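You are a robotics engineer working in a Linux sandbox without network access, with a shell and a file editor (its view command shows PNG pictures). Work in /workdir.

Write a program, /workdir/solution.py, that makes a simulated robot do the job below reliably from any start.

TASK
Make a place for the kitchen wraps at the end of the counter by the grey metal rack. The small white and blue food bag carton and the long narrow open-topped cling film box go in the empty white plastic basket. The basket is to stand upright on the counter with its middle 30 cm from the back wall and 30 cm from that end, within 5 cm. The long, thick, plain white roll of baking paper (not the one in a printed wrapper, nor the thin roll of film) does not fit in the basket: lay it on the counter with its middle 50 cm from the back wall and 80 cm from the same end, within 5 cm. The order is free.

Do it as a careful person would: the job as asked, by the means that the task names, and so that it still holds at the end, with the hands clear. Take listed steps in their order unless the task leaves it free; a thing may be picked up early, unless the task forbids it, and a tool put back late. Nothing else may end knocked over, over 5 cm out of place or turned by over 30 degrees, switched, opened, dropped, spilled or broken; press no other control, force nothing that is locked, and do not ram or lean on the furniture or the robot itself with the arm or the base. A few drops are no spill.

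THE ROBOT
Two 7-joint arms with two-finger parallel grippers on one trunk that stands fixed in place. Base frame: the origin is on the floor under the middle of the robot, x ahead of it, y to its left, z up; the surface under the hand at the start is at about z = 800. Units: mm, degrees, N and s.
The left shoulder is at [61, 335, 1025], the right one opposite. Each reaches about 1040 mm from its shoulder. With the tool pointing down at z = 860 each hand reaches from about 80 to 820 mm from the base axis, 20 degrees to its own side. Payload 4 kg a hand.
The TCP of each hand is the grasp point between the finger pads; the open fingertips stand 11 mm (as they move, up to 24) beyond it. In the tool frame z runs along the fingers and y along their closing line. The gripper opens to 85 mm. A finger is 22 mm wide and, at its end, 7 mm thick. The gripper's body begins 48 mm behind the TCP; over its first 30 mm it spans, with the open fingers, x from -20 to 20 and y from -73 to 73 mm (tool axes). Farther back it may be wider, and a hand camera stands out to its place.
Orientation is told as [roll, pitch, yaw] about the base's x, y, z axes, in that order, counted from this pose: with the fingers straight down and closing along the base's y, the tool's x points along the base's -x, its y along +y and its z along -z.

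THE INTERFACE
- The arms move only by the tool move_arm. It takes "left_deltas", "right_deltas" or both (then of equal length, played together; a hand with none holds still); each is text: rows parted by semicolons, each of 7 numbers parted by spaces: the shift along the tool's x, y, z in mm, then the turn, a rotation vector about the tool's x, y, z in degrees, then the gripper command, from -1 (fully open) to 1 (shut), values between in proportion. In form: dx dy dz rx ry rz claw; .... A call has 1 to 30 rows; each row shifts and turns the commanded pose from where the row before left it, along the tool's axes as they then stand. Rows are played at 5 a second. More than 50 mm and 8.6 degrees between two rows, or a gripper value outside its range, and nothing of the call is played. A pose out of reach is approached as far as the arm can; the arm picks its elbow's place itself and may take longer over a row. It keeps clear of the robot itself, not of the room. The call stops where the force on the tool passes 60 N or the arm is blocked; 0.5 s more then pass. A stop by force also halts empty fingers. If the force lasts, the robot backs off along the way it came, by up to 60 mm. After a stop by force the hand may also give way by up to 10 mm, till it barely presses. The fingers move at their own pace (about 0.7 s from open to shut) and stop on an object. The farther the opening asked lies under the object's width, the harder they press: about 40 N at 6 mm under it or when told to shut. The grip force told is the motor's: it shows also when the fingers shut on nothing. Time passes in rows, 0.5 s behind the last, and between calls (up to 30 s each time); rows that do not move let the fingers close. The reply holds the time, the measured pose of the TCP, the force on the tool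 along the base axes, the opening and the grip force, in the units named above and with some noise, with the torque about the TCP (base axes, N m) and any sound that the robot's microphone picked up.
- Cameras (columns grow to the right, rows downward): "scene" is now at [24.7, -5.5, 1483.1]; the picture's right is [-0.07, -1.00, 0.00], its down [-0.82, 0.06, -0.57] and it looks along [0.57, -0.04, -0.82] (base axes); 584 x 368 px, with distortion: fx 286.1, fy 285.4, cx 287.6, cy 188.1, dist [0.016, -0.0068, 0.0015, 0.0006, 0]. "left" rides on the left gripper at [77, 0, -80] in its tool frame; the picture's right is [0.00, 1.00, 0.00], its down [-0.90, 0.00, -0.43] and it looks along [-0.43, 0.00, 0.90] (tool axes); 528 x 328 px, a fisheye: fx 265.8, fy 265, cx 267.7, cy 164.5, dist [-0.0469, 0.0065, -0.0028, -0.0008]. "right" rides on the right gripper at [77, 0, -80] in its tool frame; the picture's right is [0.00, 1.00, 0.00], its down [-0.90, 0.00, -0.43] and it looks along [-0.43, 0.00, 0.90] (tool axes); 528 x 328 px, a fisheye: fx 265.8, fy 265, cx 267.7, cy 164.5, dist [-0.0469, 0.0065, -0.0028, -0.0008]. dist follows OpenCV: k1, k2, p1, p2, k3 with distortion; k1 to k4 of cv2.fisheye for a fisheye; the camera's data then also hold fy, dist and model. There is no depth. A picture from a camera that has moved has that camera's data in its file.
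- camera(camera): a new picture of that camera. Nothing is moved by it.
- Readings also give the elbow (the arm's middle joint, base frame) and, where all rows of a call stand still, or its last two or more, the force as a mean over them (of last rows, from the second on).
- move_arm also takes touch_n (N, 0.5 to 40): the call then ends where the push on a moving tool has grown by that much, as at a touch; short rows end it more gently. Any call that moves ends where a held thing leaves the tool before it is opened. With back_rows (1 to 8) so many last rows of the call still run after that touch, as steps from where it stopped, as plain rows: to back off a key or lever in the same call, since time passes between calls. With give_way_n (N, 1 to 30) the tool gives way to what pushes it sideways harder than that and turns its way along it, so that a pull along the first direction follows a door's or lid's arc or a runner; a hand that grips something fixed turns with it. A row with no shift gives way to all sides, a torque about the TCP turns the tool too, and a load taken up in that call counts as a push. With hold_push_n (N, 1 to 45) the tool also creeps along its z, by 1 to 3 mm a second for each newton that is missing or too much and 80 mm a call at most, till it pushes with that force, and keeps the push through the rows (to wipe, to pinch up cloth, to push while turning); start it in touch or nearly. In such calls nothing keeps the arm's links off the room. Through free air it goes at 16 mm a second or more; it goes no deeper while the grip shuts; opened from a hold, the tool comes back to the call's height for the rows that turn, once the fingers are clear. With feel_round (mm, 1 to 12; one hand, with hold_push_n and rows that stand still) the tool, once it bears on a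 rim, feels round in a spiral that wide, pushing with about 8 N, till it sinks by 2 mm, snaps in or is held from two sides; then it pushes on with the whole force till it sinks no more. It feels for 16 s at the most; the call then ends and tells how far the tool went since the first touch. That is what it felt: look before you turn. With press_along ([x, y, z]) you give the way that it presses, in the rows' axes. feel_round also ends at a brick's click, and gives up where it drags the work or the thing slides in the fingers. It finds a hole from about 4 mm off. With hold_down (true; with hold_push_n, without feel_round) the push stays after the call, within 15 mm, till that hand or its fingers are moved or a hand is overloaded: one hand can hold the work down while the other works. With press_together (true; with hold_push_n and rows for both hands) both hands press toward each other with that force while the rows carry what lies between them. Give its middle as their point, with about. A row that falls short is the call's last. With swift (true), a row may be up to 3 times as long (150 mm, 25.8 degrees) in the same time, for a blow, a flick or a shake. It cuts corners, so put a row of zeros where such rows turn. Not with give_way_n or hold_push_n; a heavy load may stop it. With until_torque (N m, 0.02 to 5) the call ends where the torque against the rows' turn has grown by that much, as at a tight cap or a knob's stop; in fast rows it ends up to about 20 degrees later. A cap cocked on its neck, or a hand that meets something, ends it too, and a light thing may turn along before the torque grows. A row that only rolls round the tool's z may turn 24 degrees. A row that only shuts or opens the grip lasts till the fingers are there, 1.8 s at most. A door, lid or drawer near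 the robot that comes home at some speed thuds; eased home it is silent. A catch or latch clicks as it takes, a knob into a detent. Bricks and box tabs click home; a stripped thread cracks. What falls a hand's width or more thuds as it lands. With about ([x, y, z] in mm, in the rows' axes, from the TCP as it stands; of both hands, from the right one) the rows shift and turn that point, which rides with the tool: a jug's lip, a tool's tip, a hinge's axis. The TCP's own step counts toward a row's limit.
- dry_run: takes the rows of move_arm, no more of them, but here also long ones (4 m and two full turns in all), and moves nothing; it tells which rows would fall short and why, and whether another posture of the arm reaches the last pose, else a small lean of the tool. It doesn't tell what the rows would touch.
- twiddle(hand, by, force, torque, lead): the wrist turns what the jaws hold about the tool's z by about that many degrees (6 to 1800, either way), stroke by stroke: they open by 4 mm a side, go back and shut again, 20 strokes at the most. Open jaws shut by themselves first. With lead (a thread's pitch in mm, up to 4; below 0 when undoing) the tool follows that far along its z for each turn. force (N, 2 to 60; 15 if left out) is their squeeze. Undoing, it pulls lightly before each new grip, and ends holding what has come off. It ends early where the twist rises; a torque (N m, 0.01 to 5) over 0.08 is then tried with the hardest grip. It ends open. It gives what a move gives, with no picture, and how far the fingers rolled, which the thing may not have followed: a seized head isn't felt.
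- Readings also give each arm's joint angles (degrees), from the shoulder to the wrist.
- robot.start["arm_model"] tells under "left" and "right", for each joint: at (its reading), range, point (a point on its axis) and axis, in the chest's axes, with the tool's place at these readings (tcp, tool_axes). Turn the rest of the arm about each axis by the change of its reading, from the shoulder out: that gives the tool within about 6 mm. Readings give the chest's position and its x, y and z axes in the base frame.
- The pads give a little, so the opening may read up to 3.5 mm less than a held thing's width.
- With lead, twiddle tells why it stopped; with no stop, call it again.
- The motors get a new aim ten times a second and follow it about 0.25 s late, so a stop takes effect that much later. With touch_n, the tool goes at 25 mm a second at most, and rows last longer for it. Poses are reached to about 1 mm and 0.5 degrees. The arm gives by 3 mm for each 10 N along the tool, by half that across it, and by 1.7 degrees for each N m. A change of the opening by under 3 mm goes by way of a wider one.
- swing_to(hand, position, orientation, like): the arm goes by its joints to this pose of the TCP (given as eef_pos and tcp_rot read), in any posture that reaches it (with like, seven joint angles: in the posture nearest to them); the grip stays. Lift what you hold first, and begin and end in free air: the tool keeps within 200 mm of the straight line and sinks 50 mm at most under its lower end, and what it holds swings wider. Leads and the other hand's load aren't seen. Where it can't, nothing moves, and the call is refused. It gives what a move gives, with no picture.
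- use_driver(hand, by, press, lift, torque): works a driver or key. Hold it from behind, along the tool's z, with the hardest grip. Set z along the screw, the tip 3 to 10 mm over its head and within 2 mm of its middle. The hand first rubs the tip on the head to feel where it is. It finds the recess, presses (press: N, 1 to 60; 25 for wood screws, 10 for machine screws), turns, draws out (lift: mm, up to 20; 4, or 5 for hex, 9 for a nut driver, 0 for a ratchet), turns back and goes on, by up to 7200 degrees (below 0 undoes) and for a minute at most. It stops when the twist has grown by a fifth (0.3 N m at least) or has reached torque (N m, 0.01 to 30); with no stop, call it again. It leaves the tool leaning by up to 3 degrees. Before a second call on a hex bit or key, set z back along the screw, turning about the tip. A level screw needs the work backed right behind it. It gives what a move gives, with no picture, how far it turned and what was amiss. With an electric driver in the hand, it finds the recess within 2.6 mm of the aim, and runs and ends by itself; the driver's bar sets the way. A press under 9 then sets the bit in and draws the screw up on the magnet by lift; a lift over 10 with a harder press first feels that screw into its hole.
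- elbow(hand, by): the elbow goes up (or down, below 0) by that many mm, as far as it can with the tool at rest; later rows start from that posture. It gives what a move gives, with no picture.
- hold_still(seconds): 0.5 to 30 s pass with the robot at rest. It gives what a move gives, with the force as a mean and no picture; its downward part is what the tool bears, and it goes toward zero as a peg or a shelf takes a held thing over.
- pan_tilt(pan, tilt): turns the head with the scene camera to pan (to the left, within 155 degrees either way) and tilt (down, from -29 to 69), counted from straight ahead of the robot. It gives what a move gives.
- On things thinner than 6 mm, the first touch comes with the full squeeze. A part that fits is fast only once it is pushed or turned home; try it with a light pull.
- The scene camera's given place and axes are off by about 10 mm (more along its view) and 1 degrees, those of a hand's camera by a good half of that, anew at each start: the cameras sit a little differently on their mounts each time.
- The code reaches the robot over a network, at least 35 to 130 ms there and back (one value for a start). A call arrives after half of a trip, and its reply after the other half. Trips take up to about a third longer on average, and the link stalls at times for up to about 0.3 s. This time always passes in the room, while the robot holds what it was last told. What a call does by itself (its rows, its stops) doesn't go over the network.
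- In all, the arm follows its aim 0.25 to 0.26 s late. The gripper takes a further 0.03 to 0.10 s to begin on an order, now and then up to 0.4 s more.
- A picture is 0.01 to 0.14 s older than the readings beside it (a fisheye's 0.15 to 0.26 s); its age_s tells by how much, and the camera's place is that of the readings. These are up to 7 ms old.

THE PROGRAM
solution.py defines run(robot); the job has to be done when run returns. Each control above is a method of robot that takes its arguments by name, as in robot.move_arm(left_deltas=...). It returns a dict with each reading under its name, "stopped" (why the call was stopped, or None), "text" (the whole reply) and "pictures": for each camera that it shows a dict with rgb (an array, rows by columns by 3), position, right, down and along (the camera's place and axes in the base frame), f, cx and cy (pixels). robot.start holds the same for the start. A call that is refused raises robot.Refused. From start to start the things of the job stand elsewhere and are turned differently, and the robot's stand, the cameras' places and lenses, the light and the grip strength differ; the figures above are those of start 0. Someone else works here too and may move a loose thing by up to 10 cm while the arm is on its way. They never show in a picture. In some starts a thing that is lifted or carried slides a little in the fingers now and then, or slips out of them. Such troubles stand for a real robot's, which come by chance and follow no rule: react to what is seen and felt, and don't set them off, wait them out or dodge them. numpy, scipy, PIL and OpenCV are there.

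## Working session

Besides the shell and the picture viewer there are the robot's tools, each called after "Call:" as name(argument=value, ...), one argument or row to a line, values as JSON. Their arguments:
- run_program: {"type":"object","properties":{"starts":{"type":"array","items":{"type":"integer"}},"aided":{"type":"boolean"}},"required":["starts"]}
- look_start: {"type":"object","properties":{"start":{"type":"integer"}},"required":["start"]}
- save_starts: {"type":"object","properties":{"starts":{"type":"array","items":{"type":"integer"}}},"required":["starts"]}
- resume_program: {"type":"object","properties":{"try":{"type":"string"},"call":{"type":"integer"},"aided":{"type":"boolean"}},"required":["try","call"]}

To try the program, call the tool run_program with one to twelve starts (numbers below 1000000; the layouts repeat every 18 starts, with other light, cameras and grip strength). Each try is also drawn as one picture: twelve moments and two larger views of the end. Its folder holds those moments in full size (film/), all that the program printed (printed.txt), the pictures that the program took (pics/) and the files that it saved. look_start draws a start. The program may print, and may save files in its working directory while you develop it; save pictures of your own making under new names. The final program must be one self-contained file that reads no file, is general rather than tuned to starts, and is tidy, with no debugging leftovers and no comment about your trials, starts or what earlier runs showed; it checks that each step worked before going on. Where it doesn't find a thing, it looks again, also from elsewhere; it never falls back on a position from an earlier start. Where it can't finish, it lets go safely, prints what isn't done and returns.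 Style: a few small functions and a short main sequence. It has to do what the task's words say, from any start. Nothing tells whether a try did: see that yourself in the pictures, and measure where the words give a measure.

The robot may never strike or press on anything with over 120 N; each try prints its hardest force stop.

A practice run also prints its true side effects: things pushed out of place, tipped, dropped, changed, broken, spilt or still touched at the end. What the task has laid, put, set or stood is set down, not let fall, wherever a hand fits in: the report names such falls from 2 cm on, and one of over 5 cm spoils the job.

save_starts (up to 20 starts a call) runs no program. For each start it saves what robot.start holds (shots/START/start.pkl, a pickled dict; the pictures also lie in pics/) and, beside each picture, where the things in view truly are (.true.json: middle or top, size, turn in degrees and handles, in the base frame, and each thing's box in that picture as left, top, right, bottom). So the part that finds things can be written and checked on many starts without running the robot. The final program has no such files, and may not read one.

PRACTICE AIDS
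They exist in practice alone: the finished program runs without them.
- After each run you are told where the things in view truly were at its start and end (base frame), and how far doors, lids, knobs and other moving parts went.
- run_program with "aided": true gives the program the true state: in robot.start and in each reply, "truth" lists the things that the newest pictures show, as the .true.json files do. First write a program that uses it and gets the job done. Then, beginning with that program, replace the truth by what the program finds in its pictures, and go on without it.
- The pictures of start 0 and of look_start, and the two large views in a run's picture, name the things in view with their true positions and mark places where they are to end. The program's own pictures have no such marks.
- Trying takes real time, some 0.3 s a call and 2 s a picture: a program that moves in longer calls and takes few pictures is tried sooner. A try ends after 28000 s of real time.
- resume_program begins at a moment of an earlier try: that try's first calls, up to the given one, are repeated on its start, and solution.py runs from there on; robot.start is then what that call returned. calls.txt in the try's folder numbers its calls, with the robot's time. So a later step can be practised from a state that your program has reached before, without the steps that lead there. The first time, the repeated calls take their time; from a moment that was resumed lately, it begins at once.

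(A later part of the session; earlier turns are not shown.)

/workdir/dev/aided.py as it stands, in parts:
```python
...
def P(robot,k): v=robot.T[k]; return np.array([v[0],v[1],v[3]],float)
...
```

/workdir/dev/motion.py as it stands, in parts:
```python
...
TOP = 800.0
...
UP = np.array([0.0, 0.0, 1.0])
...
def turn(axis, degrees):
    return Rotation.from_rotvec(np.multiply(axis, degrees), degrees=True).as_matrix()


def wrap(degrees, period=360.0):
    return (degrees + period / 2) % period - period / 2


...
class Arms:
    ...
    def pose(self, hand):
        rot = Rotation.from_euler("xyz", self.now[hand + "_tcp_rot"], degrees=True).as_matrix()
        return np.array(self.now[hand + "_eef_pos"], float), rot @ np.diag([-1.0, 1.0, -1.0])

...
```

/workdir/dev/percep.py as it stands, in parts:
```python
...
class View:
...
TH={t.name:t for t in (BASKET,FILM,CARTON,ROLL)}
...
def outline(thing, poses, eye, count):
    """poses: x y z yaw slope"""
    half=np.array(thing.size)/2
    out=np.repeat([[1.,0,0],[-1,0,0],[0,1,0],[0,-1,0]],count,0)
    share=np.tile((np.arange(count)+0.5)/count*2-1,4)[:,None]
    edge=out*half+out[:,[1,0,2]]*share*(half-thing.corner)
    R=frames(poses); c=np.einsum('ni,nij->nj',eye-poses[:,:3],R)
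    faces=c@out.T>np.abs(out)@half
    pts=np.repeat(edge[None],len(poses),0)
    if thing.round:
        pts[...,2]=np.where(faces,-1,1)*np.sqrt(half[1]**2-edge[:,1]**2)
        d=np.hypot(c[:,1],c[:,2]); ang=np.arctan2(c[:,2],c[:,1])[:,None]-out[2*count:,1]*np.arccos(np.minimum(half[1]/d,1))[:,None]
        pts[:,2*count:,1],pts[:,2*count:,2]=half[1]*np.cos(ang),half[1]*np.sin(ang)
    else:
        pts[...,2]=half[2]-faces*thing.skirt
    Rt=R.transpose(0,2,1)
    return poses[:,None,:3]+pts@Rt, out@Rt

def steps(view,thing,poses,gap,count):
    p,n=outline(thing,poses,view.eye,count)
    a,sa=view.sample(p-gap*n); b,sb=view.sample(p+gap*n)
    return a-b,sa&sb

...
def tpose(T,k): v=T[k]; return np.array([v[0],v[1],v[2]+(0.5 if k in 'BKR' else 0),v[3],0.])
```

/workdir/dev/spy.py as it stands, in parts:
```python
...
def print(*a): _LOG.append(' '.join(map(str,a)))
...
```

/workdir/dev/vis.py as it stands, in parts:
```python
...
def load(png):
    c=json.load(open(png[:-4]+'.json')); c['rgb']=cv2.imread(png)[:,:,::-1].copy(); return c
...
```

View /workdir/start0/pics/000_scene.png

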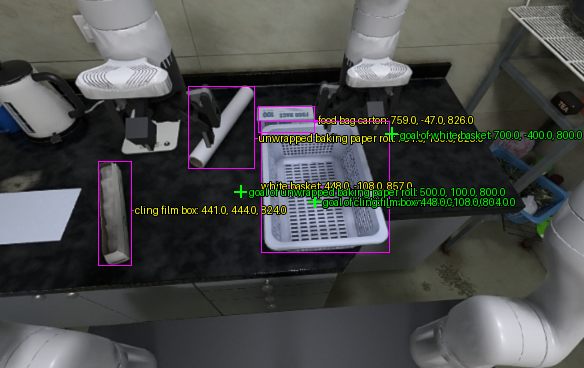

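```bash
cd /workdir/dev; cat > pm.py <<'EOF'
import sys,cv2,numpy as np,pickle
# pm.py out cols scale run:idx,idx ...
out,cols,scale=sys.argv[1],int(sys.argv[2]),float(sys.argv[3]); ims=[]
for a in sys.argv[4:]:
    d,idx=a.split(':'); P=pickle.load(open(f'/workdir/runs/{d}/pics.pkl','rb'))
    for i in (range(len(P)) if idx=='all' else map(int,idx.split(','))):
        im=cv2.resize(np.asarray(P[i][2]['rgb'],np.uint8)[:,:,::-1],(int(528*scale),int(328*scale)),interpolation=cv2.INTER_CUBIC if scale>1 else cv2.INTER_AREA)
        cv2.putText(im,f'{d} {i} #{P[i][0]} {P[i][1]}',(4,14),0,0.45,(0,255,255),1); ims.append(im)
while len(ims)%cols: ims.append(ims[0]*0)
cv2.imwrite(out,np.vstack([np.hstack(ims[i:i+cols]) for i in range(0,len(ims),cols)]))
EOF
python3 pm.py m0.png 4 0.9 007_start1:3,4,5,6 007_start6:3,4,5,6 007_start9:3,4,5,6 007_start11:3,4,5,6
```

```text
(no output)
```

View /workdir/dev/m0.png

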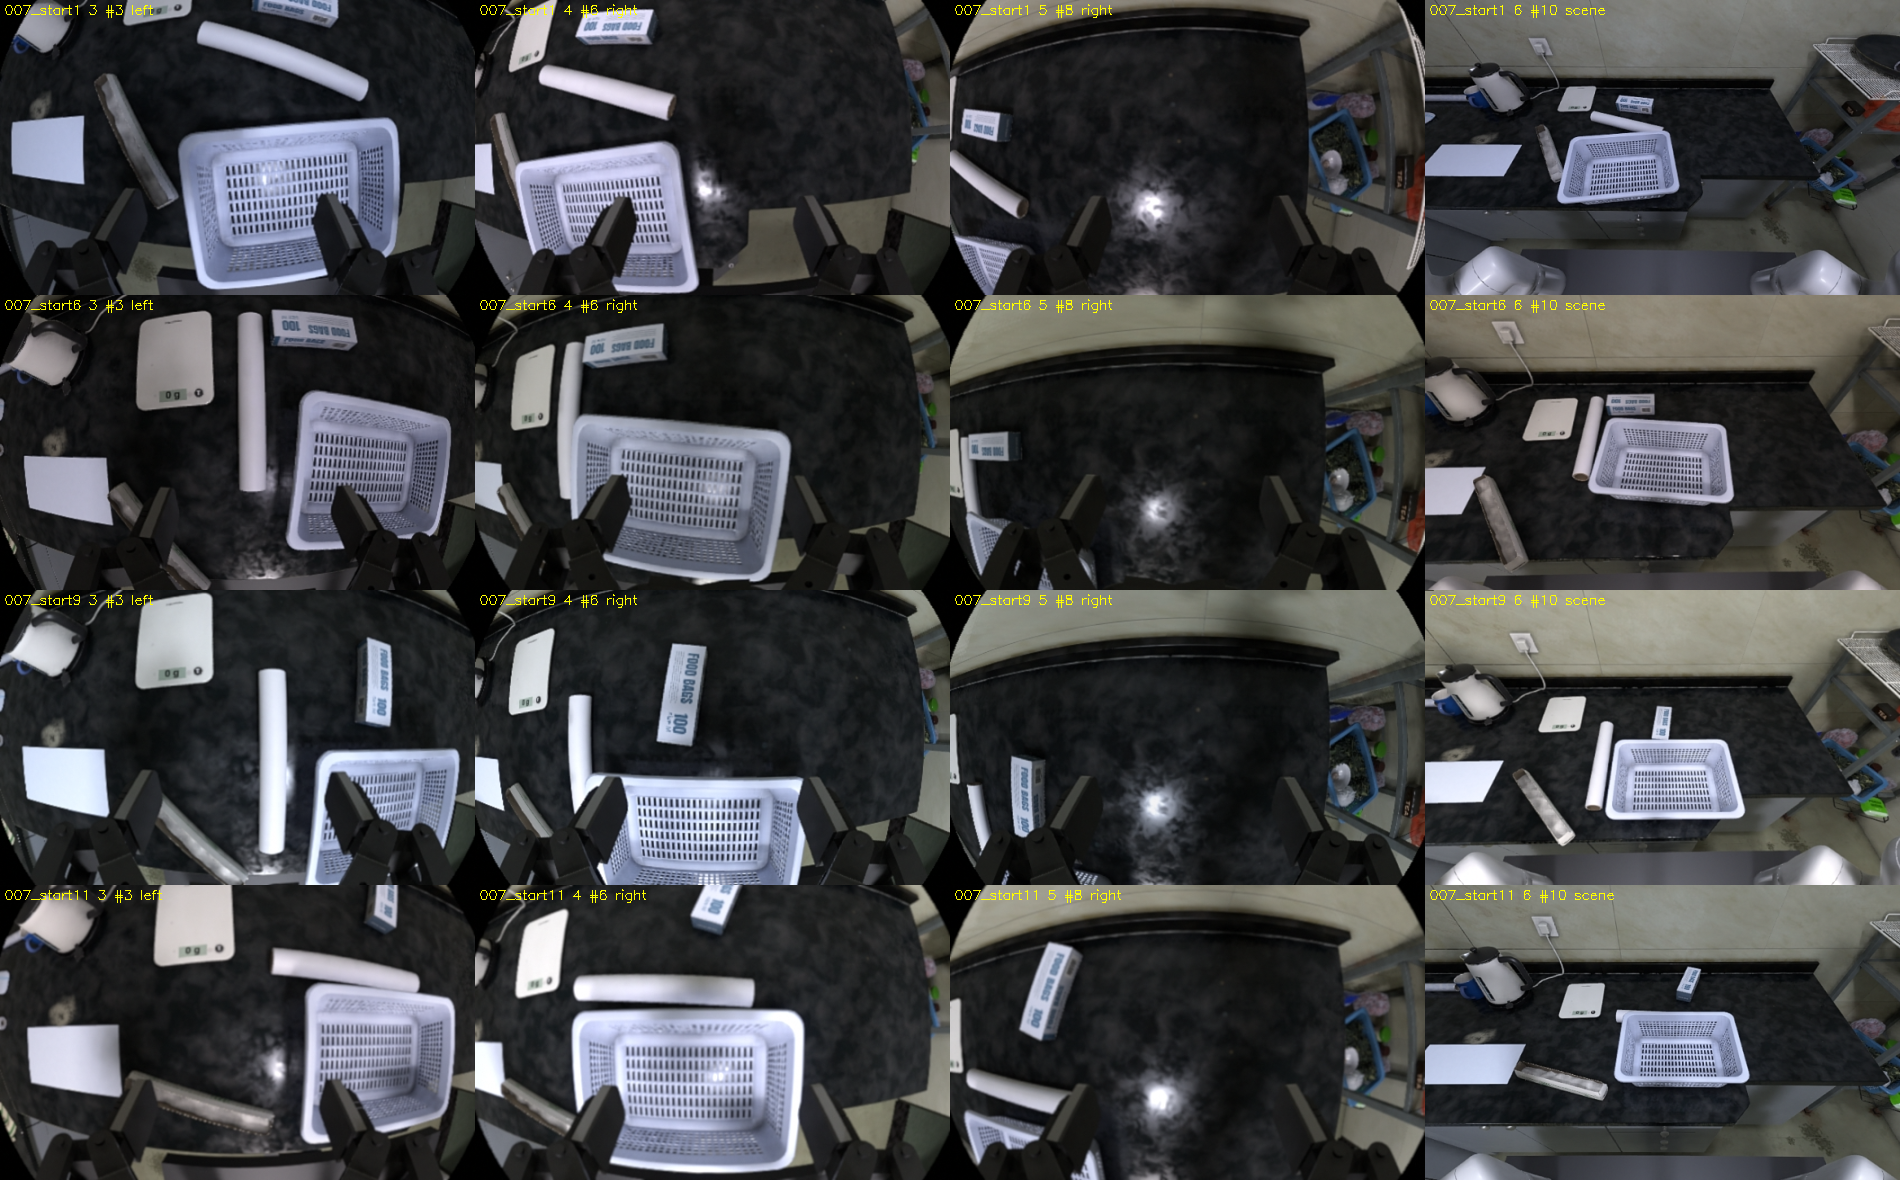

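```bash
cd /workdir/dev; cat > lay.py <<'EOF'
import json,glob,numpy as np,cv2,pickle
NAMES={'cling film box':'C','food bag carton':'K','white basket':'B','unwrapped baking paper roll':'R'}
L={}
for s in range(18):
    T={}
    for f in glob.glob(f'../shots/{s}/pics/*.true.json'):
        d=json.load(open(f)); d=d if isinstance(d,list) else d.get('things',d)
        for t in d:
            if t['name'] in NAMES and 'centre' in t: T[NAMES[t['name']]]=(*t['centre'],t['yaw'])
            elif t['name']=='counter end': T['W']=(t['top'][0]+320,t['top'][1]-250)
            elif 'centre' in t and 'size' in t: T.setdefault('O',{})[t['name']]=(t['centre'],t['size'],t.get('yaw',0))
    L[s]=T
for d in glob.glob('../runs/00[678]_*'):
    s=int(d.split('start')[1]); P=pickle.load(open(d+'/pics.pkl','rb'))
    for k,v in P[6][3].items():
        if k not in L[s]: L[s][k]=v[:4]
pickle.dump(L,open('layouts.pkl','wb'))
SIZE={'C':(312,48),'K':(184,64),'R':(360,51),'B':(385,275)}
ims=[]
for s,T in L.items():
    im=np.zeros((250,400,3),np.uint8); px=lambda x,y:(int((800-y)/4),int((1100-x)/4))
    def rect(c,sz,yaw,col):
        a=np.radians(yaw); R=np.array([[np.cos(a),-np.sin(a)],[np.sin(a),np.cos(a)]])
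        cv2.polylines(im,[np.array([px(*(np.array(c[:2])+R@(np.array(q)*sz[:2]/2))) for q in ((1,1),(1,-1),(-1,-1),(-1,1))])],True,col)
    w,e=T['W']; cv2.polylines(im,[np.array([px(w-25,800),px(w-25,e),px(w-615,e),px(w-615,e+485),px(w-770,e+560),px(w-770,800)])],False,(90,90,90))
    for n,(c,sz,yaw) in T.get('O',{}).items(): rect(c,sz,yaw,(90,90,0))
    for k,col in zip('CKRB',((0,140,255),(255,160,0),(255,255,255),(255,150,255))):
        if k in T: rect(T[k],SIZE[k],T[k][3],col)
        else: print(s,'missing',k)
    rect((w-300,e+300),SIZE['B'],T['B'][3],(0,160,0)); cv2.circle(im,px(w-500,e+800),3,(0,255,0))
    cv2.putText(im,str(s),(4,14),0,0.5,(0,255,255)); ims.append(im)
cv2.imwrite('m0.png',np.vstack([np.hstack(ims[i:i+4]+[im*0]*(4-len(ims[i:i+4]))) for i in range(0,18,4)]))
print(L[0].get('O'))
EOF
python3 lay.py
```

```text
None
```

View /workdir/dev/m0.png

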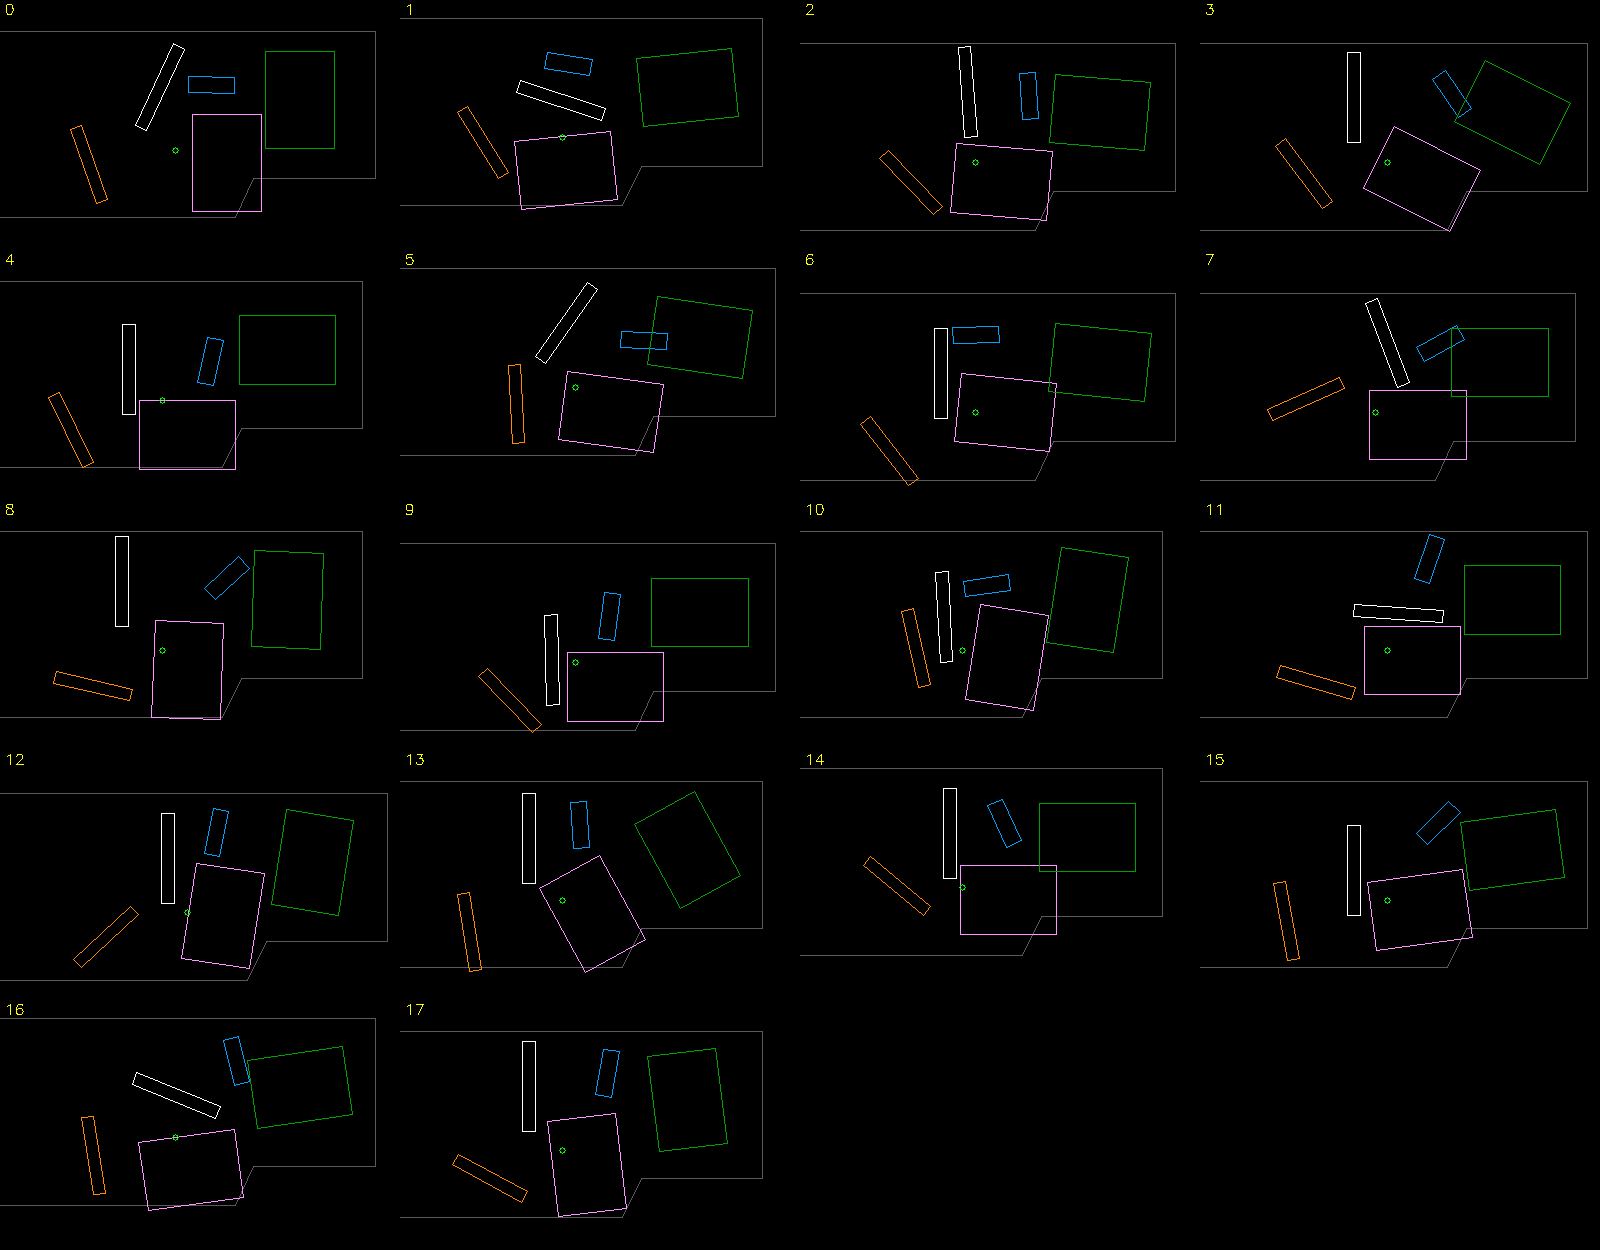

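```bash
cd /workdir/dev; python3 - <<'EOF'
import pickle
for d in ('007_start2','007_start8'):
    P=pickle.load(open(f'../runs/{d}/pics.pkl','rb'))
    print(d,[(i,p[1][0],int(p[2]['position'][2])) for i,p in enumerate(P)])
M=pickle.load(open('mounts.pkl','rb')); print(len(M))
EOF
python3 pm.py m0.png 4 0.9 007_start2:7,8,9,10,11,12,13,14,15,16,17,18,19,20,21,22
```

```text
007_start2 [(0, 's', 1481), (1, 'r', 1195), (2, 'l', 1241), (3, 'l', 1279), (4, 'r', 1280), (5, 'r', 1248), (6, 's', 1487), (7, 'l', 1169), (8, 'l', 980), (9, 'l', 924), (10, 's', 1487), (11, 's', 1487), (12, 'l', 1062), (13, 's', 1487), (14, 'l', 1228), (15, 'r', 1169), (16, 'r', 982), (17, 'r', 930), (18, 's', 1487), (19, 's', 1487), (20, 'r', 1067), (21, 's', 1487), (22, 'r', 1231), (23, 'l', 1170), (24, 'l', 980), (25, 'l', 977), (26, 's', 1487), (27, 'l', 977), (28, 's', 1487), (29, 'l', 1228), (30, 'l', 1169), (31, 'l', 980), (32, 'l', 978), (33, 's', 1487), (34, 'l', 978), (35, 's', 1487), (36, 'l', 1228), (37, 'r', 1255), (38, 'r', 1041), (39, 's', 1487), (40, 'r', 1257), (41, 'l', 1167), (42, 'l', 982), (43, 'l', 921), (44, 's', 1487), (45, 's', 1487), (46, 'l', 957), (47, 's', 1487), (48, 'l', 1231), (49, 'l', 1166), (50, 'l', 968), (51, 'l', 910), (52, 's', 1487), (53, 's', 1487), (54, 'l', 943), (55, 's', 1487), (56, 'l', 1226), (57, 's', 1487)]
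007_start8 [(0, 's', 1477), (1, 'r', 1212), (2, 'l', 1193), (3, 'l', 1280), (4, 'r', 1279), (5, 'r', 1252), (6, 's', 1487), (7, 'l', 1168), (8, 'l', 971), (9, 'l', 1169), (10, 'l', 983), (11, 'l', 921), (12, 's', 1487), (13, 's', 1487), (14, 'l', 1064), (15, 's', 1487), (16, 'l', 1226), (17, 'l', 1167), (18, 'l', 997), (19, 'l', 943), (20, 's', 1487), (21, 's', 1487), (22, 'l', 1082), (23, 's', 1487), (24, 'l', 1188), (25, 'r', 1256), (26, 'r', 1038), (27, 's', 1487), (28, 'r', 1257), (29, 'r', 1254), (30, 'r', 1052), (31, 's', 1487), (32, 'r', 1254), (33, 'l', 1167), (34, 'l', 981), (35, 'l', 922), (36, 's', 1487), (37, 's', 1487), (38, 'l', 954), (39, 's', 1487), (40, 'l', 1230), (41, 's', 1487)]
36
```

View /workdir/dev/m0.png

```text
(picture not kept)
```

```bash
cd /workdir/dev; cat > t8.py <<'EOF'
from percep import *
import glob,pickle
np.set_printoptions(precision=3,suppress=True,linewidth=200)
M=pickle.load(open('mounts.pkl','rb')); rng=np.random.default_rng(0)
D={}
for d in sorted(glob.glob('../runs/00[67]_start*')):
    P=pickle.load(open(d+'/pics.pkl','rb'))
    for i,(n,c,p,T,_) in enumerate(P):
        if i<3 or (d,c) not in M or p['position'][2]<1150 or (c=='scene' and i not in (6,len(P)-1)): continue
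        v=View(p,M[d,c])
        for k in 'CKR':
            if k not in T: continue
            tp=tpose(T,k); inb=np.linalg.norm(tp[:2]-T['B'][:2])<100
            if c!='scene' and np.linalg.norm(v.eye[:2]-tp[:2])>200: continue
            if c=='scene' and not inb and k!='C': continue
            for gap in (3,8):
                a,s=steps(v,TH[k],tp[None],gap,16); D.setdefault((k,inb,gap),[[],[]])[0].append(a[s])
                a,s=steps(v,TH[k],tp+rng.uniform(-1,1,(30,5))*[50,50,0,20,0],gap,16); D[k,inb,gap][1].append(a[s])
for key,(A,B) in sorted(D.items()):
    n=len(A); A=np.concatenate(A); B=np.concatenate(B)
    w=np.linalg.solve(np.cov(A.T)+np.cov(B.T),A.mean(0))
    q=lambda w:(np.tanh(A@w).mean()/np.sqrt((np.tanh(B@w)**2).mean()))
    from scipy.optimize import minimize
    r=minimize(lambda w:-q(w),w,method='Nelder-Mead')
    print(key,n,'mean',A.mean(0),'lda',w,round(q(w),2),'best',r.x,round(-r.fun,2),np.tanh(A@r.x).mean().round(2))
EOF
python3 t8.py
```

```text
('C', np.False_, 3) 41 mean [0.594 0.554 0.506] lda [ 16.475   4.435 -19.811] 1.91 best [ 0.  0. -0.] 2.66 0.0
('C', np.False_, 8) 41 mean [0.824 0.754 0.683] lda [ 14.149   2.323 -15.369] 1.62 best [ 0. -0. -0.] 2.31 0.0
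('C', np.True_, 3) 60 mean [0.124 0.099 0.042] lda [ 10.297   9.684 -19.884] 1.73 best [ 2.819  2.288 -5.15 ] 1.96 0.33
('C', np.True_, 8) 60 mean [-0.014 -0.073 -0.199] lda [  7.125   9.379 -15.893] 1.62 best [ 0.  0. -0.] 2.36 0.0
('K', np.False_, 3) 18 mean [1.078 1.069 1.08 ] lda [-8.251  6.711  4.44 ] 2.48 best [-0.679  0.967 -0.031] 3.2 0.26
('K', np.False_, 8) 18 mean [1.696 1.685 1.739] lda [-8.544  8.163  4.091] 1.75 best [-0. -0.  0.] 2.75 0.0
('K', np.True_, 3) 50 mean [0.44  0.429 0.39 ] lda [-21.708  47.633 -24.3  ] 1.75 best [-2.617  5.704 -2.848] 2.02 0.18
('K', np.True_, 8) 50 mean [0.666 0.652 0.593] lda [-20.148  43.889 -22.46 ] 1.6 best [-0.  0. -0.] 2.02 0.0
('R', np.False_, 3) 38 mean [1.004 0.992 0.991] lda [-10.899   8.371   5.889] 2.2 best [-0.  0.  0.] 3.01 0.0
('R', np.False_, 8) 38 mean [1.575 1.544 1.557] lda [-3.624  6.335 -0.018] 1.71 best [-0.  0.  0.] 2.48 0.0
```

```bash
cd /workdir/dev; cat > sight.py <<'EOF'
from motion import *  #DEV


@dataclass(frozen=True)
class Thing:
    name: str
    size: tuple
    on_counter: tuple
    on_basket: tuple = (0, 0, 0)
    printed: float = 0.0


BASKET = Thing("basket", (385, 275, 115), (0, -5, 8))
ROLL = Thing("baking paper roll", (360, 51, 51), (0, 1.5, 0), (5, 5, -9), -0.5)
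FILM = Thing("cling film box", (312, 48, 48), (10, 3, -11), (8, 8, -16))
CARTON = Thing("food bag carton", (184, 64, 53), (-4, 4, 2), (-10, 24, -12), 0.3)
RIM, RIM_WIDTH = TOP + BASKET.size[2], 16.0


class View:
    def __init__(self, picture, mount):
        self.picture = picture
        self.colour = np.log(cv2.GaussianBlur(np.asarray(picture["rgb"], np.float32), (0, 0), 0.7) + 12)
        self.remount(mount)

    def remount(self, mount):
        given = np.array([self.picture[key] for key in ("right", "down", "along")], float).T
        self.eye = self.picture["position"] + given @ mount[:3]
        self.axes = given @ turn(mount[3:], 1)

    def project(self, points):
        pic, k = self.picture, self.picture["dist"]
        x, y, z = np.moveaxis((points - self.eye) @ self.axes, -1, 0)
        if pic["model"] == "fisheye":
            off = np.sqrt(x * x + y * y) + 1e-6
            angle = np.arctan2(off, z)
            scale = angle * np.polyval([*k[::-1], 1], angle**2) / off
            u, v = x * scale, y * scale
            clear = (angle < 1.0) & ~((v > 0.15) & (abs(u) > 0.27))
        else:
            x, y = x / np.maximum(z, 1), y / np.maximum(z, 1)
            r2 = x * x + y * y
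            scale = np.polyval([k[4], k[1], k[0], 1], r2) + 2 * k[2] * y + 2 * k[3] * x
            u, v, clear = x * scale + k[3] * r2, y * scale + k[2] * r2, r2 < 2.5
        u, v = u * pic["f"] + pic["cx"], v * pic["fy"] + pic["cy"]
        rows, columns = self.colour.shape[:2]
        return np.stack([u, v], -1), clear & (u > 1) & (v > 1) & (u < columns - 2) & (v < rows - 2)

    def sample(self, points):
        pixels, seen = self.project(points)
        return cv2.remap(self.colour, pixels.astype(np.float32), None, cv2.INTER_LINEAR), seen


def frame_of(pose):
    return Rotation.from_euler("ZY", pose[..., 3:], degrees=True).as_matrix()


def outside(thing, pose, points):
    local = np.abs((points[..., :2] - pose[:2]) @ turn(UP, pose[3])[:2, :2])
    return np.maximum(local[..., 0] - thing.size[0] / 2, local[..., 1] - thing.size[1] / 2)


def outline(thing, poses, eye, count):
    half, frames = np.array(thing.size) / 2, frame_of(poses)
    corner, flank = (35, 10) if thing is BASKET else (6, thing.size[2])
    out = np.repeat([[1.0, 0, 0], [-1, 0, 0], [0, 1, 0], [0, -1, 0]], count, 0)
    share = np.tile((np.arange(count) + 0.5) / count * 2 - 1, 4)[:, None]
    edge = np.tile(out * half + out[:, [1, 0, 2]] * share * (half - corner), (len(poses), 1, 1))
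    eye = np.einsum("ni,nij->nj", eye - poses[:, :3], frames)
    facing = eye @ out.T > np.abs(out) @ half
    edge[..., 2] = half[2] - facing * flank
    if thing is ROLL:
        tangent = np.arctan2(eye[:, 2:], eye[:, 1:2]) - out[:, 1] * np.arccos(np.minimum(half[1] / np.hypot(eye[:, 2:], eye[:, 1:2]), 1))
        around = np.where(out[:, 1] != 0, tangent, np.sign(edge[..., 2]) * np.arccos(edge[..., 1] / half[1]))
        edge[..., 1], edge[..., 2] = half[1] * np.cos(around), half[1] * np.sin(around)
    back = frames.transpose(0, 2, 1)
    return poses[:, None, :3] + edge @ back, out @ back


def match(views, thing, poses, basket, gap, count):
    votes, weights, prints = 0, 0, 0
    for view in views:
        edge, out = outline(thing, poses, view.eye, count)
        (core, _), (inner, seen), (outer, also) = (view.sample(edge + step * out) for step in (-20, -gap, gap))
        seen, contrast = seen & also, (inner - outer) @ np.float32(thing.on_counter)
        if thing is not BASKET:
            sight = view.eye - edge
            past_rim = outside(BASKET, basket, edge + sight * (RIM - edge[..., 2:]) / sight[..., 2:])
            within = outside(BASKET, basket, edge) < -RIM_WIDTH
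            seen &= (edge[..., 2] > RIM) | np.where(within, past_rim < -RIM_WIDTH, past_rim > gap)
            contrast = np.where(past_rim < 0, (inner - outer) @ np.float32(thing.on_basket), contrast)
        blue = (core[..., 1] - core[..., 0]).reshape(-1, 4, count)
        seen = seen.reshape(blue.shape)
        vote = np.tanh(contrast).reshape(blue.shape) + thing.printed * np.tanh(15 * np.abs(blue - blue.mean(2, keepdims=True)))
        votes, weights = votes + (vote * seen).sum(2), weights + seen.sum(2)
    return (votes / np.maximum(weights, count)).mean(1)


def fit(views, thing, guess, spread, basket, tries=3000):
    random, spread = np.random.default_rng(0), np.array(spread, float)
    poses = guess + spread * random.uniform(-1, 1, (tries, 5))
    for gap, count, keep in ((14, 4, 200), (10, 5, 100), (7, 6, 50), (5, 8, 30), (4, 10, 20), (3, 12, 10), (2.5, 16, 10), (2.5, 16, 10)):
        scores = np.concatenate([match(views, thing, poses[i:i + 2000], basket, gap, count) for i in range(0, len(poses), 2000)])
        best = poses[np.argsort(-scores)[:keep]]
        steps = random.normal(size=(keep * 20, 5)) * (gap - 1.5) * (0.7, 0.7, 0.7, 0.3, 0.3)
        poses = np.r_[best, np.clip(np.repeat(best, 20, 0) + steps, guess - spread, guess + spread)]
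    return best[0], scores.max()
EOF
cat > ev.py <<'EOF'
from sight import *
import glob,pickle,time
np.set_printoptions(precision=1,suppress=True,linewidth=200)
TH=dict(B=BASKET,R=ROLL,C=FILM,K=CARTON)
def tpose(T,k): v=T[k]; return np.array([v[0],v[1],v[2]+(0.5 if k in 'BKR' else 0),v[3],0.])
def err(p,tp): return np.r_[(p[:3]-tp[:3])@frame_of(tp),wrap(p[3]-tp[3],180),p[4]]
def f(e): return '['+' '.join(f'{v:.0f}' for v in e)+']'
EOF
cat > t9.py <<'EOF'
from ev import *
M=pickle.load(open('mounts.pkl','rb'))
for d in sorted(glob.glob('../runs/00[67]_start*')):
    P=pickle.load(open(d+'/pics.pkl','rb')); T=P[6][3]; V=[View(P[i][2],M[d,P[i][1]]) for i in (3,4,5,6)]; line=d[8:]; t=time.time()
    for k in 'BRCK':
        tp=tpose(T,k); p,s=fit(V,TH[k],np.array([600,0,tp[2],0,0]),(400,750,0,100,0),tpose(T,'B'),30000); line+=f' {k}{f(err(p,tp)[[0,1,3]])} {s:.2f}'
    print(line,round(time.time()-t,1))
EOF
python3 t9.py
```

```text
006_start4 B[0 1 -0] 0.95 R[2 2 -0] 0.74 C[2 0 -0] 0.73 K[2 -0 0] 0.95 4.6
006_start5 B[2 2 -0] 0.88 R[-1 3 0] 0.47 C[-3 -2 1] 0.74 K[0 2 -1] 0.71 4.1
006_start6 B[-1 1 0] 0.87 R[1 -0 -0] 0.57 C[97 -337 -38] 0.63 K[2 -1 -2] 0.68 4.1
006_start7 B[2 -1 -0] 0.96 R[1 -2 0] 0.66 C[-1 -2 -0] 0.89 K[-2 -1 -0] 0.90 3.7
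007_start1 B[-1 -0 0] 0.93 R[1 -1 0] 0.70 C[-3 -1 -0] 0.70 K[6 -4 0] 0.82 3.7
007_start10 B[-3 -0 0] 0.92 R[-5 -0 -0] 0.63 C[-3 1 0] 0.85 K[-1 -4 1] 0.84 4.3
007_start11 B[-0 1 -0] 0.92 R[1 1 1] 0.74 C[1 -1 0] 0.69 K[-0 -1 -0] 0.93 3.9
007_start2 B[-1 1 -0] 0.98 R[-2 -1 -1] 0.74 C[-4 1 1] 0.84 K[-0 -0 1] 0.86 4.6
007_start3 B[-2 -1 -0] 0.95 R[-0 2 0] 0.66 C[-1 1 -0] 0.86 K[-1 1 1] 0.87 3.9
007_start6 B[-0 -0 1] 0.90 R[0 2 0] 0.58 C[98 -336 -38] 0.63 K[2 -2 -0] 0.67 4.0
007_start8 B[0 -1 -0] 0.98 R[1 3 1] 0.62 C[-0 -1 -1] 0.70 K[1 -1 0] 0.91 4.0
007_start9 B[1 1 -0] 0.94 R[-0 1 0] 0.70 C[-1 -0 0] 0.87 K[0 -3 2] 0.96 4.2
```

```bash
cd /workdir/dev; python3 - <<'EOF'
s=open('sight.py').read()
s=s.replace("def match(views, thing, poses, basket, gap, count):\n    votes, weights, prints = 0, 0, 0","def match(views, thing, poses, known, gap, count):\n    votes = weights = 0")
s=s.replace("outside(BASKET, basket,","outside(BASKET, known[BASKET],")
s=s.replace("    return (votes / np.maximum(weights, count)).mean(1)\n","""    taken = sum((outside(other, pose, poses) < 0) & (abs(poses[:, 2] - pose[2]) < 25)
                for other, pose in known.items() if BASKET not in (thing, other) and other is not thing)
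    return (votes / np.maximum(weights, count)).mean(1) - taken
""")
s=s.replace("spread, basket, tries","spread, known, tries").replace("2000], basket,","2000], known,")
open('sight.py','w').write(s)
EOF
cat >> ev.py <<'EOF'
def known(T): return {TH[k]:tpose(T,k) for k in 'BRCK' if k in T}
EOF
cat > t9.py <<'EOF'
from ev import *
from dataclasses import replace
M=pickle.load(open('mounts.pkl','rb'))
for d in sorted(glob.glob('../runs/00[67]_start*')):
    P=pickle.load(open(d+'/pics.pkl','rb')); T=P[6][3]; V=[View(P[i][2],M[d,P[i][1]]) for i in (3,4,5,6)]; line=d[8:]; t=time.time()
    for k in 'RCK':
        tp=tpose(T,k); kn=known(T); kn[replace(TH[k],name='x',size=(TH[k].size[0]+100,120,50))]=tp
        p,s=fit(V,TH[k],np.array([600,0,tp[2],0,0]),(400,750,0,100,0),kn,30000); line+=f' {k}{f(p[[0,1,3]])} {s:.2f}'
    print(line)
for d in sorted(glob.glob('../runs/00[67]_start*')):
    P=pickle.load(open(d+'/pics.pkl','rb')); L={}
    for i,(n,c,p,T,_) in enumerate(P):
        if i<7 or c=='scene': continue
        v=View(p,M[d,c])
        for k in 'CKR':
            tp=tpose(T,k); inb=np.linalg.norm(tp[:2]-T['B'][:2])<100; q=(tp[:3]-v.eye)@v.axes
            if np.hypot(*q[:2])>(130 if inb else 50) or tp[2]>840 or q[2]<120 or (inb and q[2]<250): continue
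            kind='in' if inb else 'hover' if q[2]>250 else 'low'
            pose,s=fit([v],TH[k],tp+[20,-20,0,5,0],(110,110,0,40,0),known(T),5000); L.setdefault(kind,[]).append(f'{k}{f(err(pose,tp)[[0,1,3]])}{s:.2f}')
    print(d[8:],*[f'\n   {a}: '+' '.join(b) for a,b in L.items()])
EOF
python3 t9.py
```

```text
006_start4 R[490 732 92] 0.27 C[768 495 0] 0.45 K[359 -655 -59] 0.60
006_start5 R[443 744 86] 0.28 C[448 714 88] 0.44 K[814 417 3] 0.46
006_start6 R[440 693 -100] 0.25 C[370 333 -61] 0.44 K[599 -715 42] 0.45
006_start7 R[819 662 -43] 0.24 C[691 265 6] 0.43 K[755 358 2] 0.39
007_start1 R[932 728 -48] 0.34 C[367 -321 93] 0.40 K[389 -647 -62] 0.64
007_start10 R[452 59 -98] 0.28 C[333 430 -68] 0.40 K[430 239 96] 0.43
007_start11 R[870 621 -45] 0.28 C[328 -424 -90] 0.49 K[755 388 3] 0.44
007_start2 R[336 748 -89] 0.34 C[622 -8 -72] 0.43 K[311 -718 -19] 0.52
007_start3 R[335 696 91] 0.41 C[343 670 -90] 0.47 K[319 -729 -51] 0.53
007_start6 R[438 692 80] 0.26 C[368 330 -59] 0.46 K[601 -715 42] 0.45
007_start8 R[875 721 -44] 0.32 C[777 499 4] 0.48 K[355 -656 -53] 0.58
007_start9 R[335 744 91] 0.30 C[235 -657 -29] 0.44 K[321 -705 -49] 0.53
006_start4 
   hover: C[1 0 0]0.84 K[4 1 -0]1.07 R[2 1 0]0.87 R[2 1 0]0.84 
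   low: C[84 3 0]0.25 K[3 -2 -0]1.09 R[-43 1 -0]0.29 
   in: C[-0 -0 0]0.82 C[0 0 -0]0.68 K[0 1 -1]0.92 C[0 2 -0]0.73 K[1 0 -0]1.02 C[-0 1 -0]0.86 K[-1 -1 -0]0.96
006_start5 
   hover: C[-3 -2 -0]0.96 K[-0 -1 -1]1.11 R[-0 1 -0]0.89 R[2 2 -1]0.83 
   low: C[-27 -3 3]0.35 K[-1 -3 -1]1.06 R[67 3 -1]0.32 
   in: C[1 0 -0]0.85 C[0 -3 1]0.63 K[1 -1 -0]0.91 C[-0 1 0]0.77 K[-0 1 -0]0.90 C[1 2 0]0.86 K[3 1 -0]0.88
006_start6 
   hover: C[1 -1 -0]0.92 C[-2 -5 0]0.69 C[-2 -6 0]0.68 C[-2 -6 0]0.69 C[-4 0 -0]0.72 C[-0 -3 -0]0.91 C[2 -5 -0]0.92 C[1 -5 0]0.86 C[1 -5 0]0.86 C[-2 -1 -0]0.72 C[-0 -3 -0]0.93 C[-1 -5 0]0.77 C[0 -4 -0]0.88 C[0 -5 -0]0.88 C[-6 0 0]0.71 K[2 -1 -0]1.10 R[1 -1 -0]0.87 R[1 1 -0]0.88 
   low: K[-1 -1 -1]0.84 K[-0 -1 -1]0.64 R[-33 -1 0]0.29 
   in: K[1 -1 0]0.88 K[2 0 0]0.80 K[4 1 1]0.92
006_start7 
   hover: C[-2 -1 -0]0.99 K[2 -0 -0]1.10 R[0 -0 0]0.83 R[0 1 0]0.82 
   low: C[-55 -2 0]0.27 C[75 -3 -27]0.25 K[4 0 -1]1.18 K[2 1 -1]0.61 R[64 -1 0]0.34 
   in: C[-0 1 -0]0.86 C[-20 -53 0]0.47 C[-1 2 -0]0.67 K[1 -1 0]0.92 C[-1 -2 -0]0.68 K[1 2 0]0.91 C[-0 -1 0]0.76 K[0 -2 -0]0.97
007_start1 
   hover: C[1 -2 -0]0.89 C[0 1 0]0.97 C[1 -1 0]0.97 R[-0 3 0]0.91 R[-1 1 0]0.84 
   low: C[-36 -1 0]0.28 C[-27 1 1]0.35 R[-53 2 0]0.35 
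   in: C[-1 1 -0]0.79 C[1 -1 -1]0.74 C[-0 1 -1]0.84
007_start10 
   hover: C[0 0 0]0.93 K[2 1 0]1.14 R[-2 0 0]0.87 R[-0 1 -0]0.86 
   low: C[-32 2 -2]0.31 K[2 0 0]0.85 R[-32 2 0]0.30 
   in: C[0 3 1]0.70 C[-0 1 0]0.72 K[1 -1 -0]0.96 C[-0 1 0]0.71 K[1 -0 0]0.97 K[-0 -34 -5]0.58 C[0 3 0]0.77 K[1 1 -0]1.00
007_start11 
   hover: C[1 1 0]0.93 K[1 -2 -0]1.11 R[1 1 1]0.88 R[1 0 1]0.82 
   low: C[-49 0 -1]0.22 K[1 -0 -0]0.76 R[37 0 1]0.31 
   in: C[1 -1 0]0.69 C[2 -2 1]0.61 K[0 -4 -0]1.00 C[1 2 -0]0.72 K[-0 -1 -1]1.06 C[0 -0 0]0.83 K[0 1 1]0.92
007_start2 
   hover: C[-2 1 0]0.90 K[-3 0 0]0.95 R[-1 -3 -0]0.87 R[-2 -2 -0]0.86 R[-1 -2 -0]0.85 R[-3 -4 -0]0.86 
   low: C[23 2 -0]0.22 C[-35 -30 43]0.19 K[-5 -1 1]0.92 K[-1 1 -1]0.54 R[40 -2 0]0.31 R[-11 -2 0]0.25 R[61 -1 -0]0.39 
   in: C[-2 -1 0]0.79 C[0 1 -1]0.64 C[-1 -0 -0]0.65 K[-0 0 -0]0.90 C[-1 1 0]0.64 K[-1 1 0]0.97 C[-0 -0 -1]0.68 K[-1 0 0]0.95 C[-2 2 -0]0.62 K[-1 2 1]0.91 C[0 -0 0]0.69 K[-1 0 -0]0.93 C[1 1 -0]0.78 K[0 1 -0]0.93 C[-1 1 -0]0.86 K[-1 2 -0]0.91
007_start3 
   hover: C[-1 -0 -0]0.91 K[1 1 0]1.09 R[2 2 0]0.83 R[1 3 0]0.80 
   low: C[77 3 1]0.22 K[-1 0 0]0.96 K[-1 2 0]0.57 R[-52 2 0]0.23 
   in: C[1 -1 0]0.80 C[12 46 0]0.36 C[0 3 -0]0.68 K[2 1 -0]0.93 C[-0 0 0]0.77 K[-0 -0 -0]0.91 C[8 -2 -1]0.37 C[-0 2 0]0.85 K[-0 0 0]0.94
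007_start6 
   hover: C[-1 -0 -1]0.89 C[2 1 -0]0.84 C[-0 1 -1]0.93 K[5 -5 -0]1.10 R[-0 0 -0]0.90 R[1 2 -0]0.87 
   low: C[56 -3 -1]0.27 C[-134 -34 28]0.24 C[1 0 -0]0.54 C[-1 0 0]0.37 C[148 -15 -13]0.21 K[3 -2 -1]0.80 K[2 -3 -2]0.64 R[-39 -0 -1]0.31 
   in: C[-1 1 -1]0.85 C[20 4 1]0.26 C[-3 2 -1]0.78 K[2 -1 -0]0.96 C[-0 0 1]0.80 K[2 -0 1]0.99 C[-0 1 0]0.85 K[2 0 1]1.00
007_start8 
   hover: C[2 -0 -0]0.96 C[1 -0 0]0.95 K[-2 -1 0]1.08 R[1 2 0]0.86 R[0 2 -0]0.84 
   low: C[-63 -3 2]0.26 K[-5 -2 0]0.76 R[-45 2 0]0.27 
   in: C[-0 -0 0]0.68 C[-2 1 -0]0.65 K[2 1 -0]1.06 C[-1 1 0]0.74 K[2 0 0]1.04 K[2 1 1]0.69 C[-0 2 -0]0.78 K[1 -1 0]1.09 C[-0 1 -0]0.80 K[2 -0 -0]1.07 K[1 0 -0]0.82 C[-0 0 0]0.78 K[1 0 -0]1.07
007_start9 
   hover: C[1 1 1]0.74 K[-1 2 2]1.06 R[0 1 -0]0.85 R[-2 4 0]0.74 
   low: C[26 -3 0]0.22 K[-1 6 1]0.92 R[-19 -0 -0]0.35 
   in: C[-1 0 1]0.81 C[1 0 1]0.76 K[-1 -1 1]1.01 C[-0 4 1]0.77 K[-1 2 1]1.01 C[1 1 1]0.81 K[1 1 1]1.04
```

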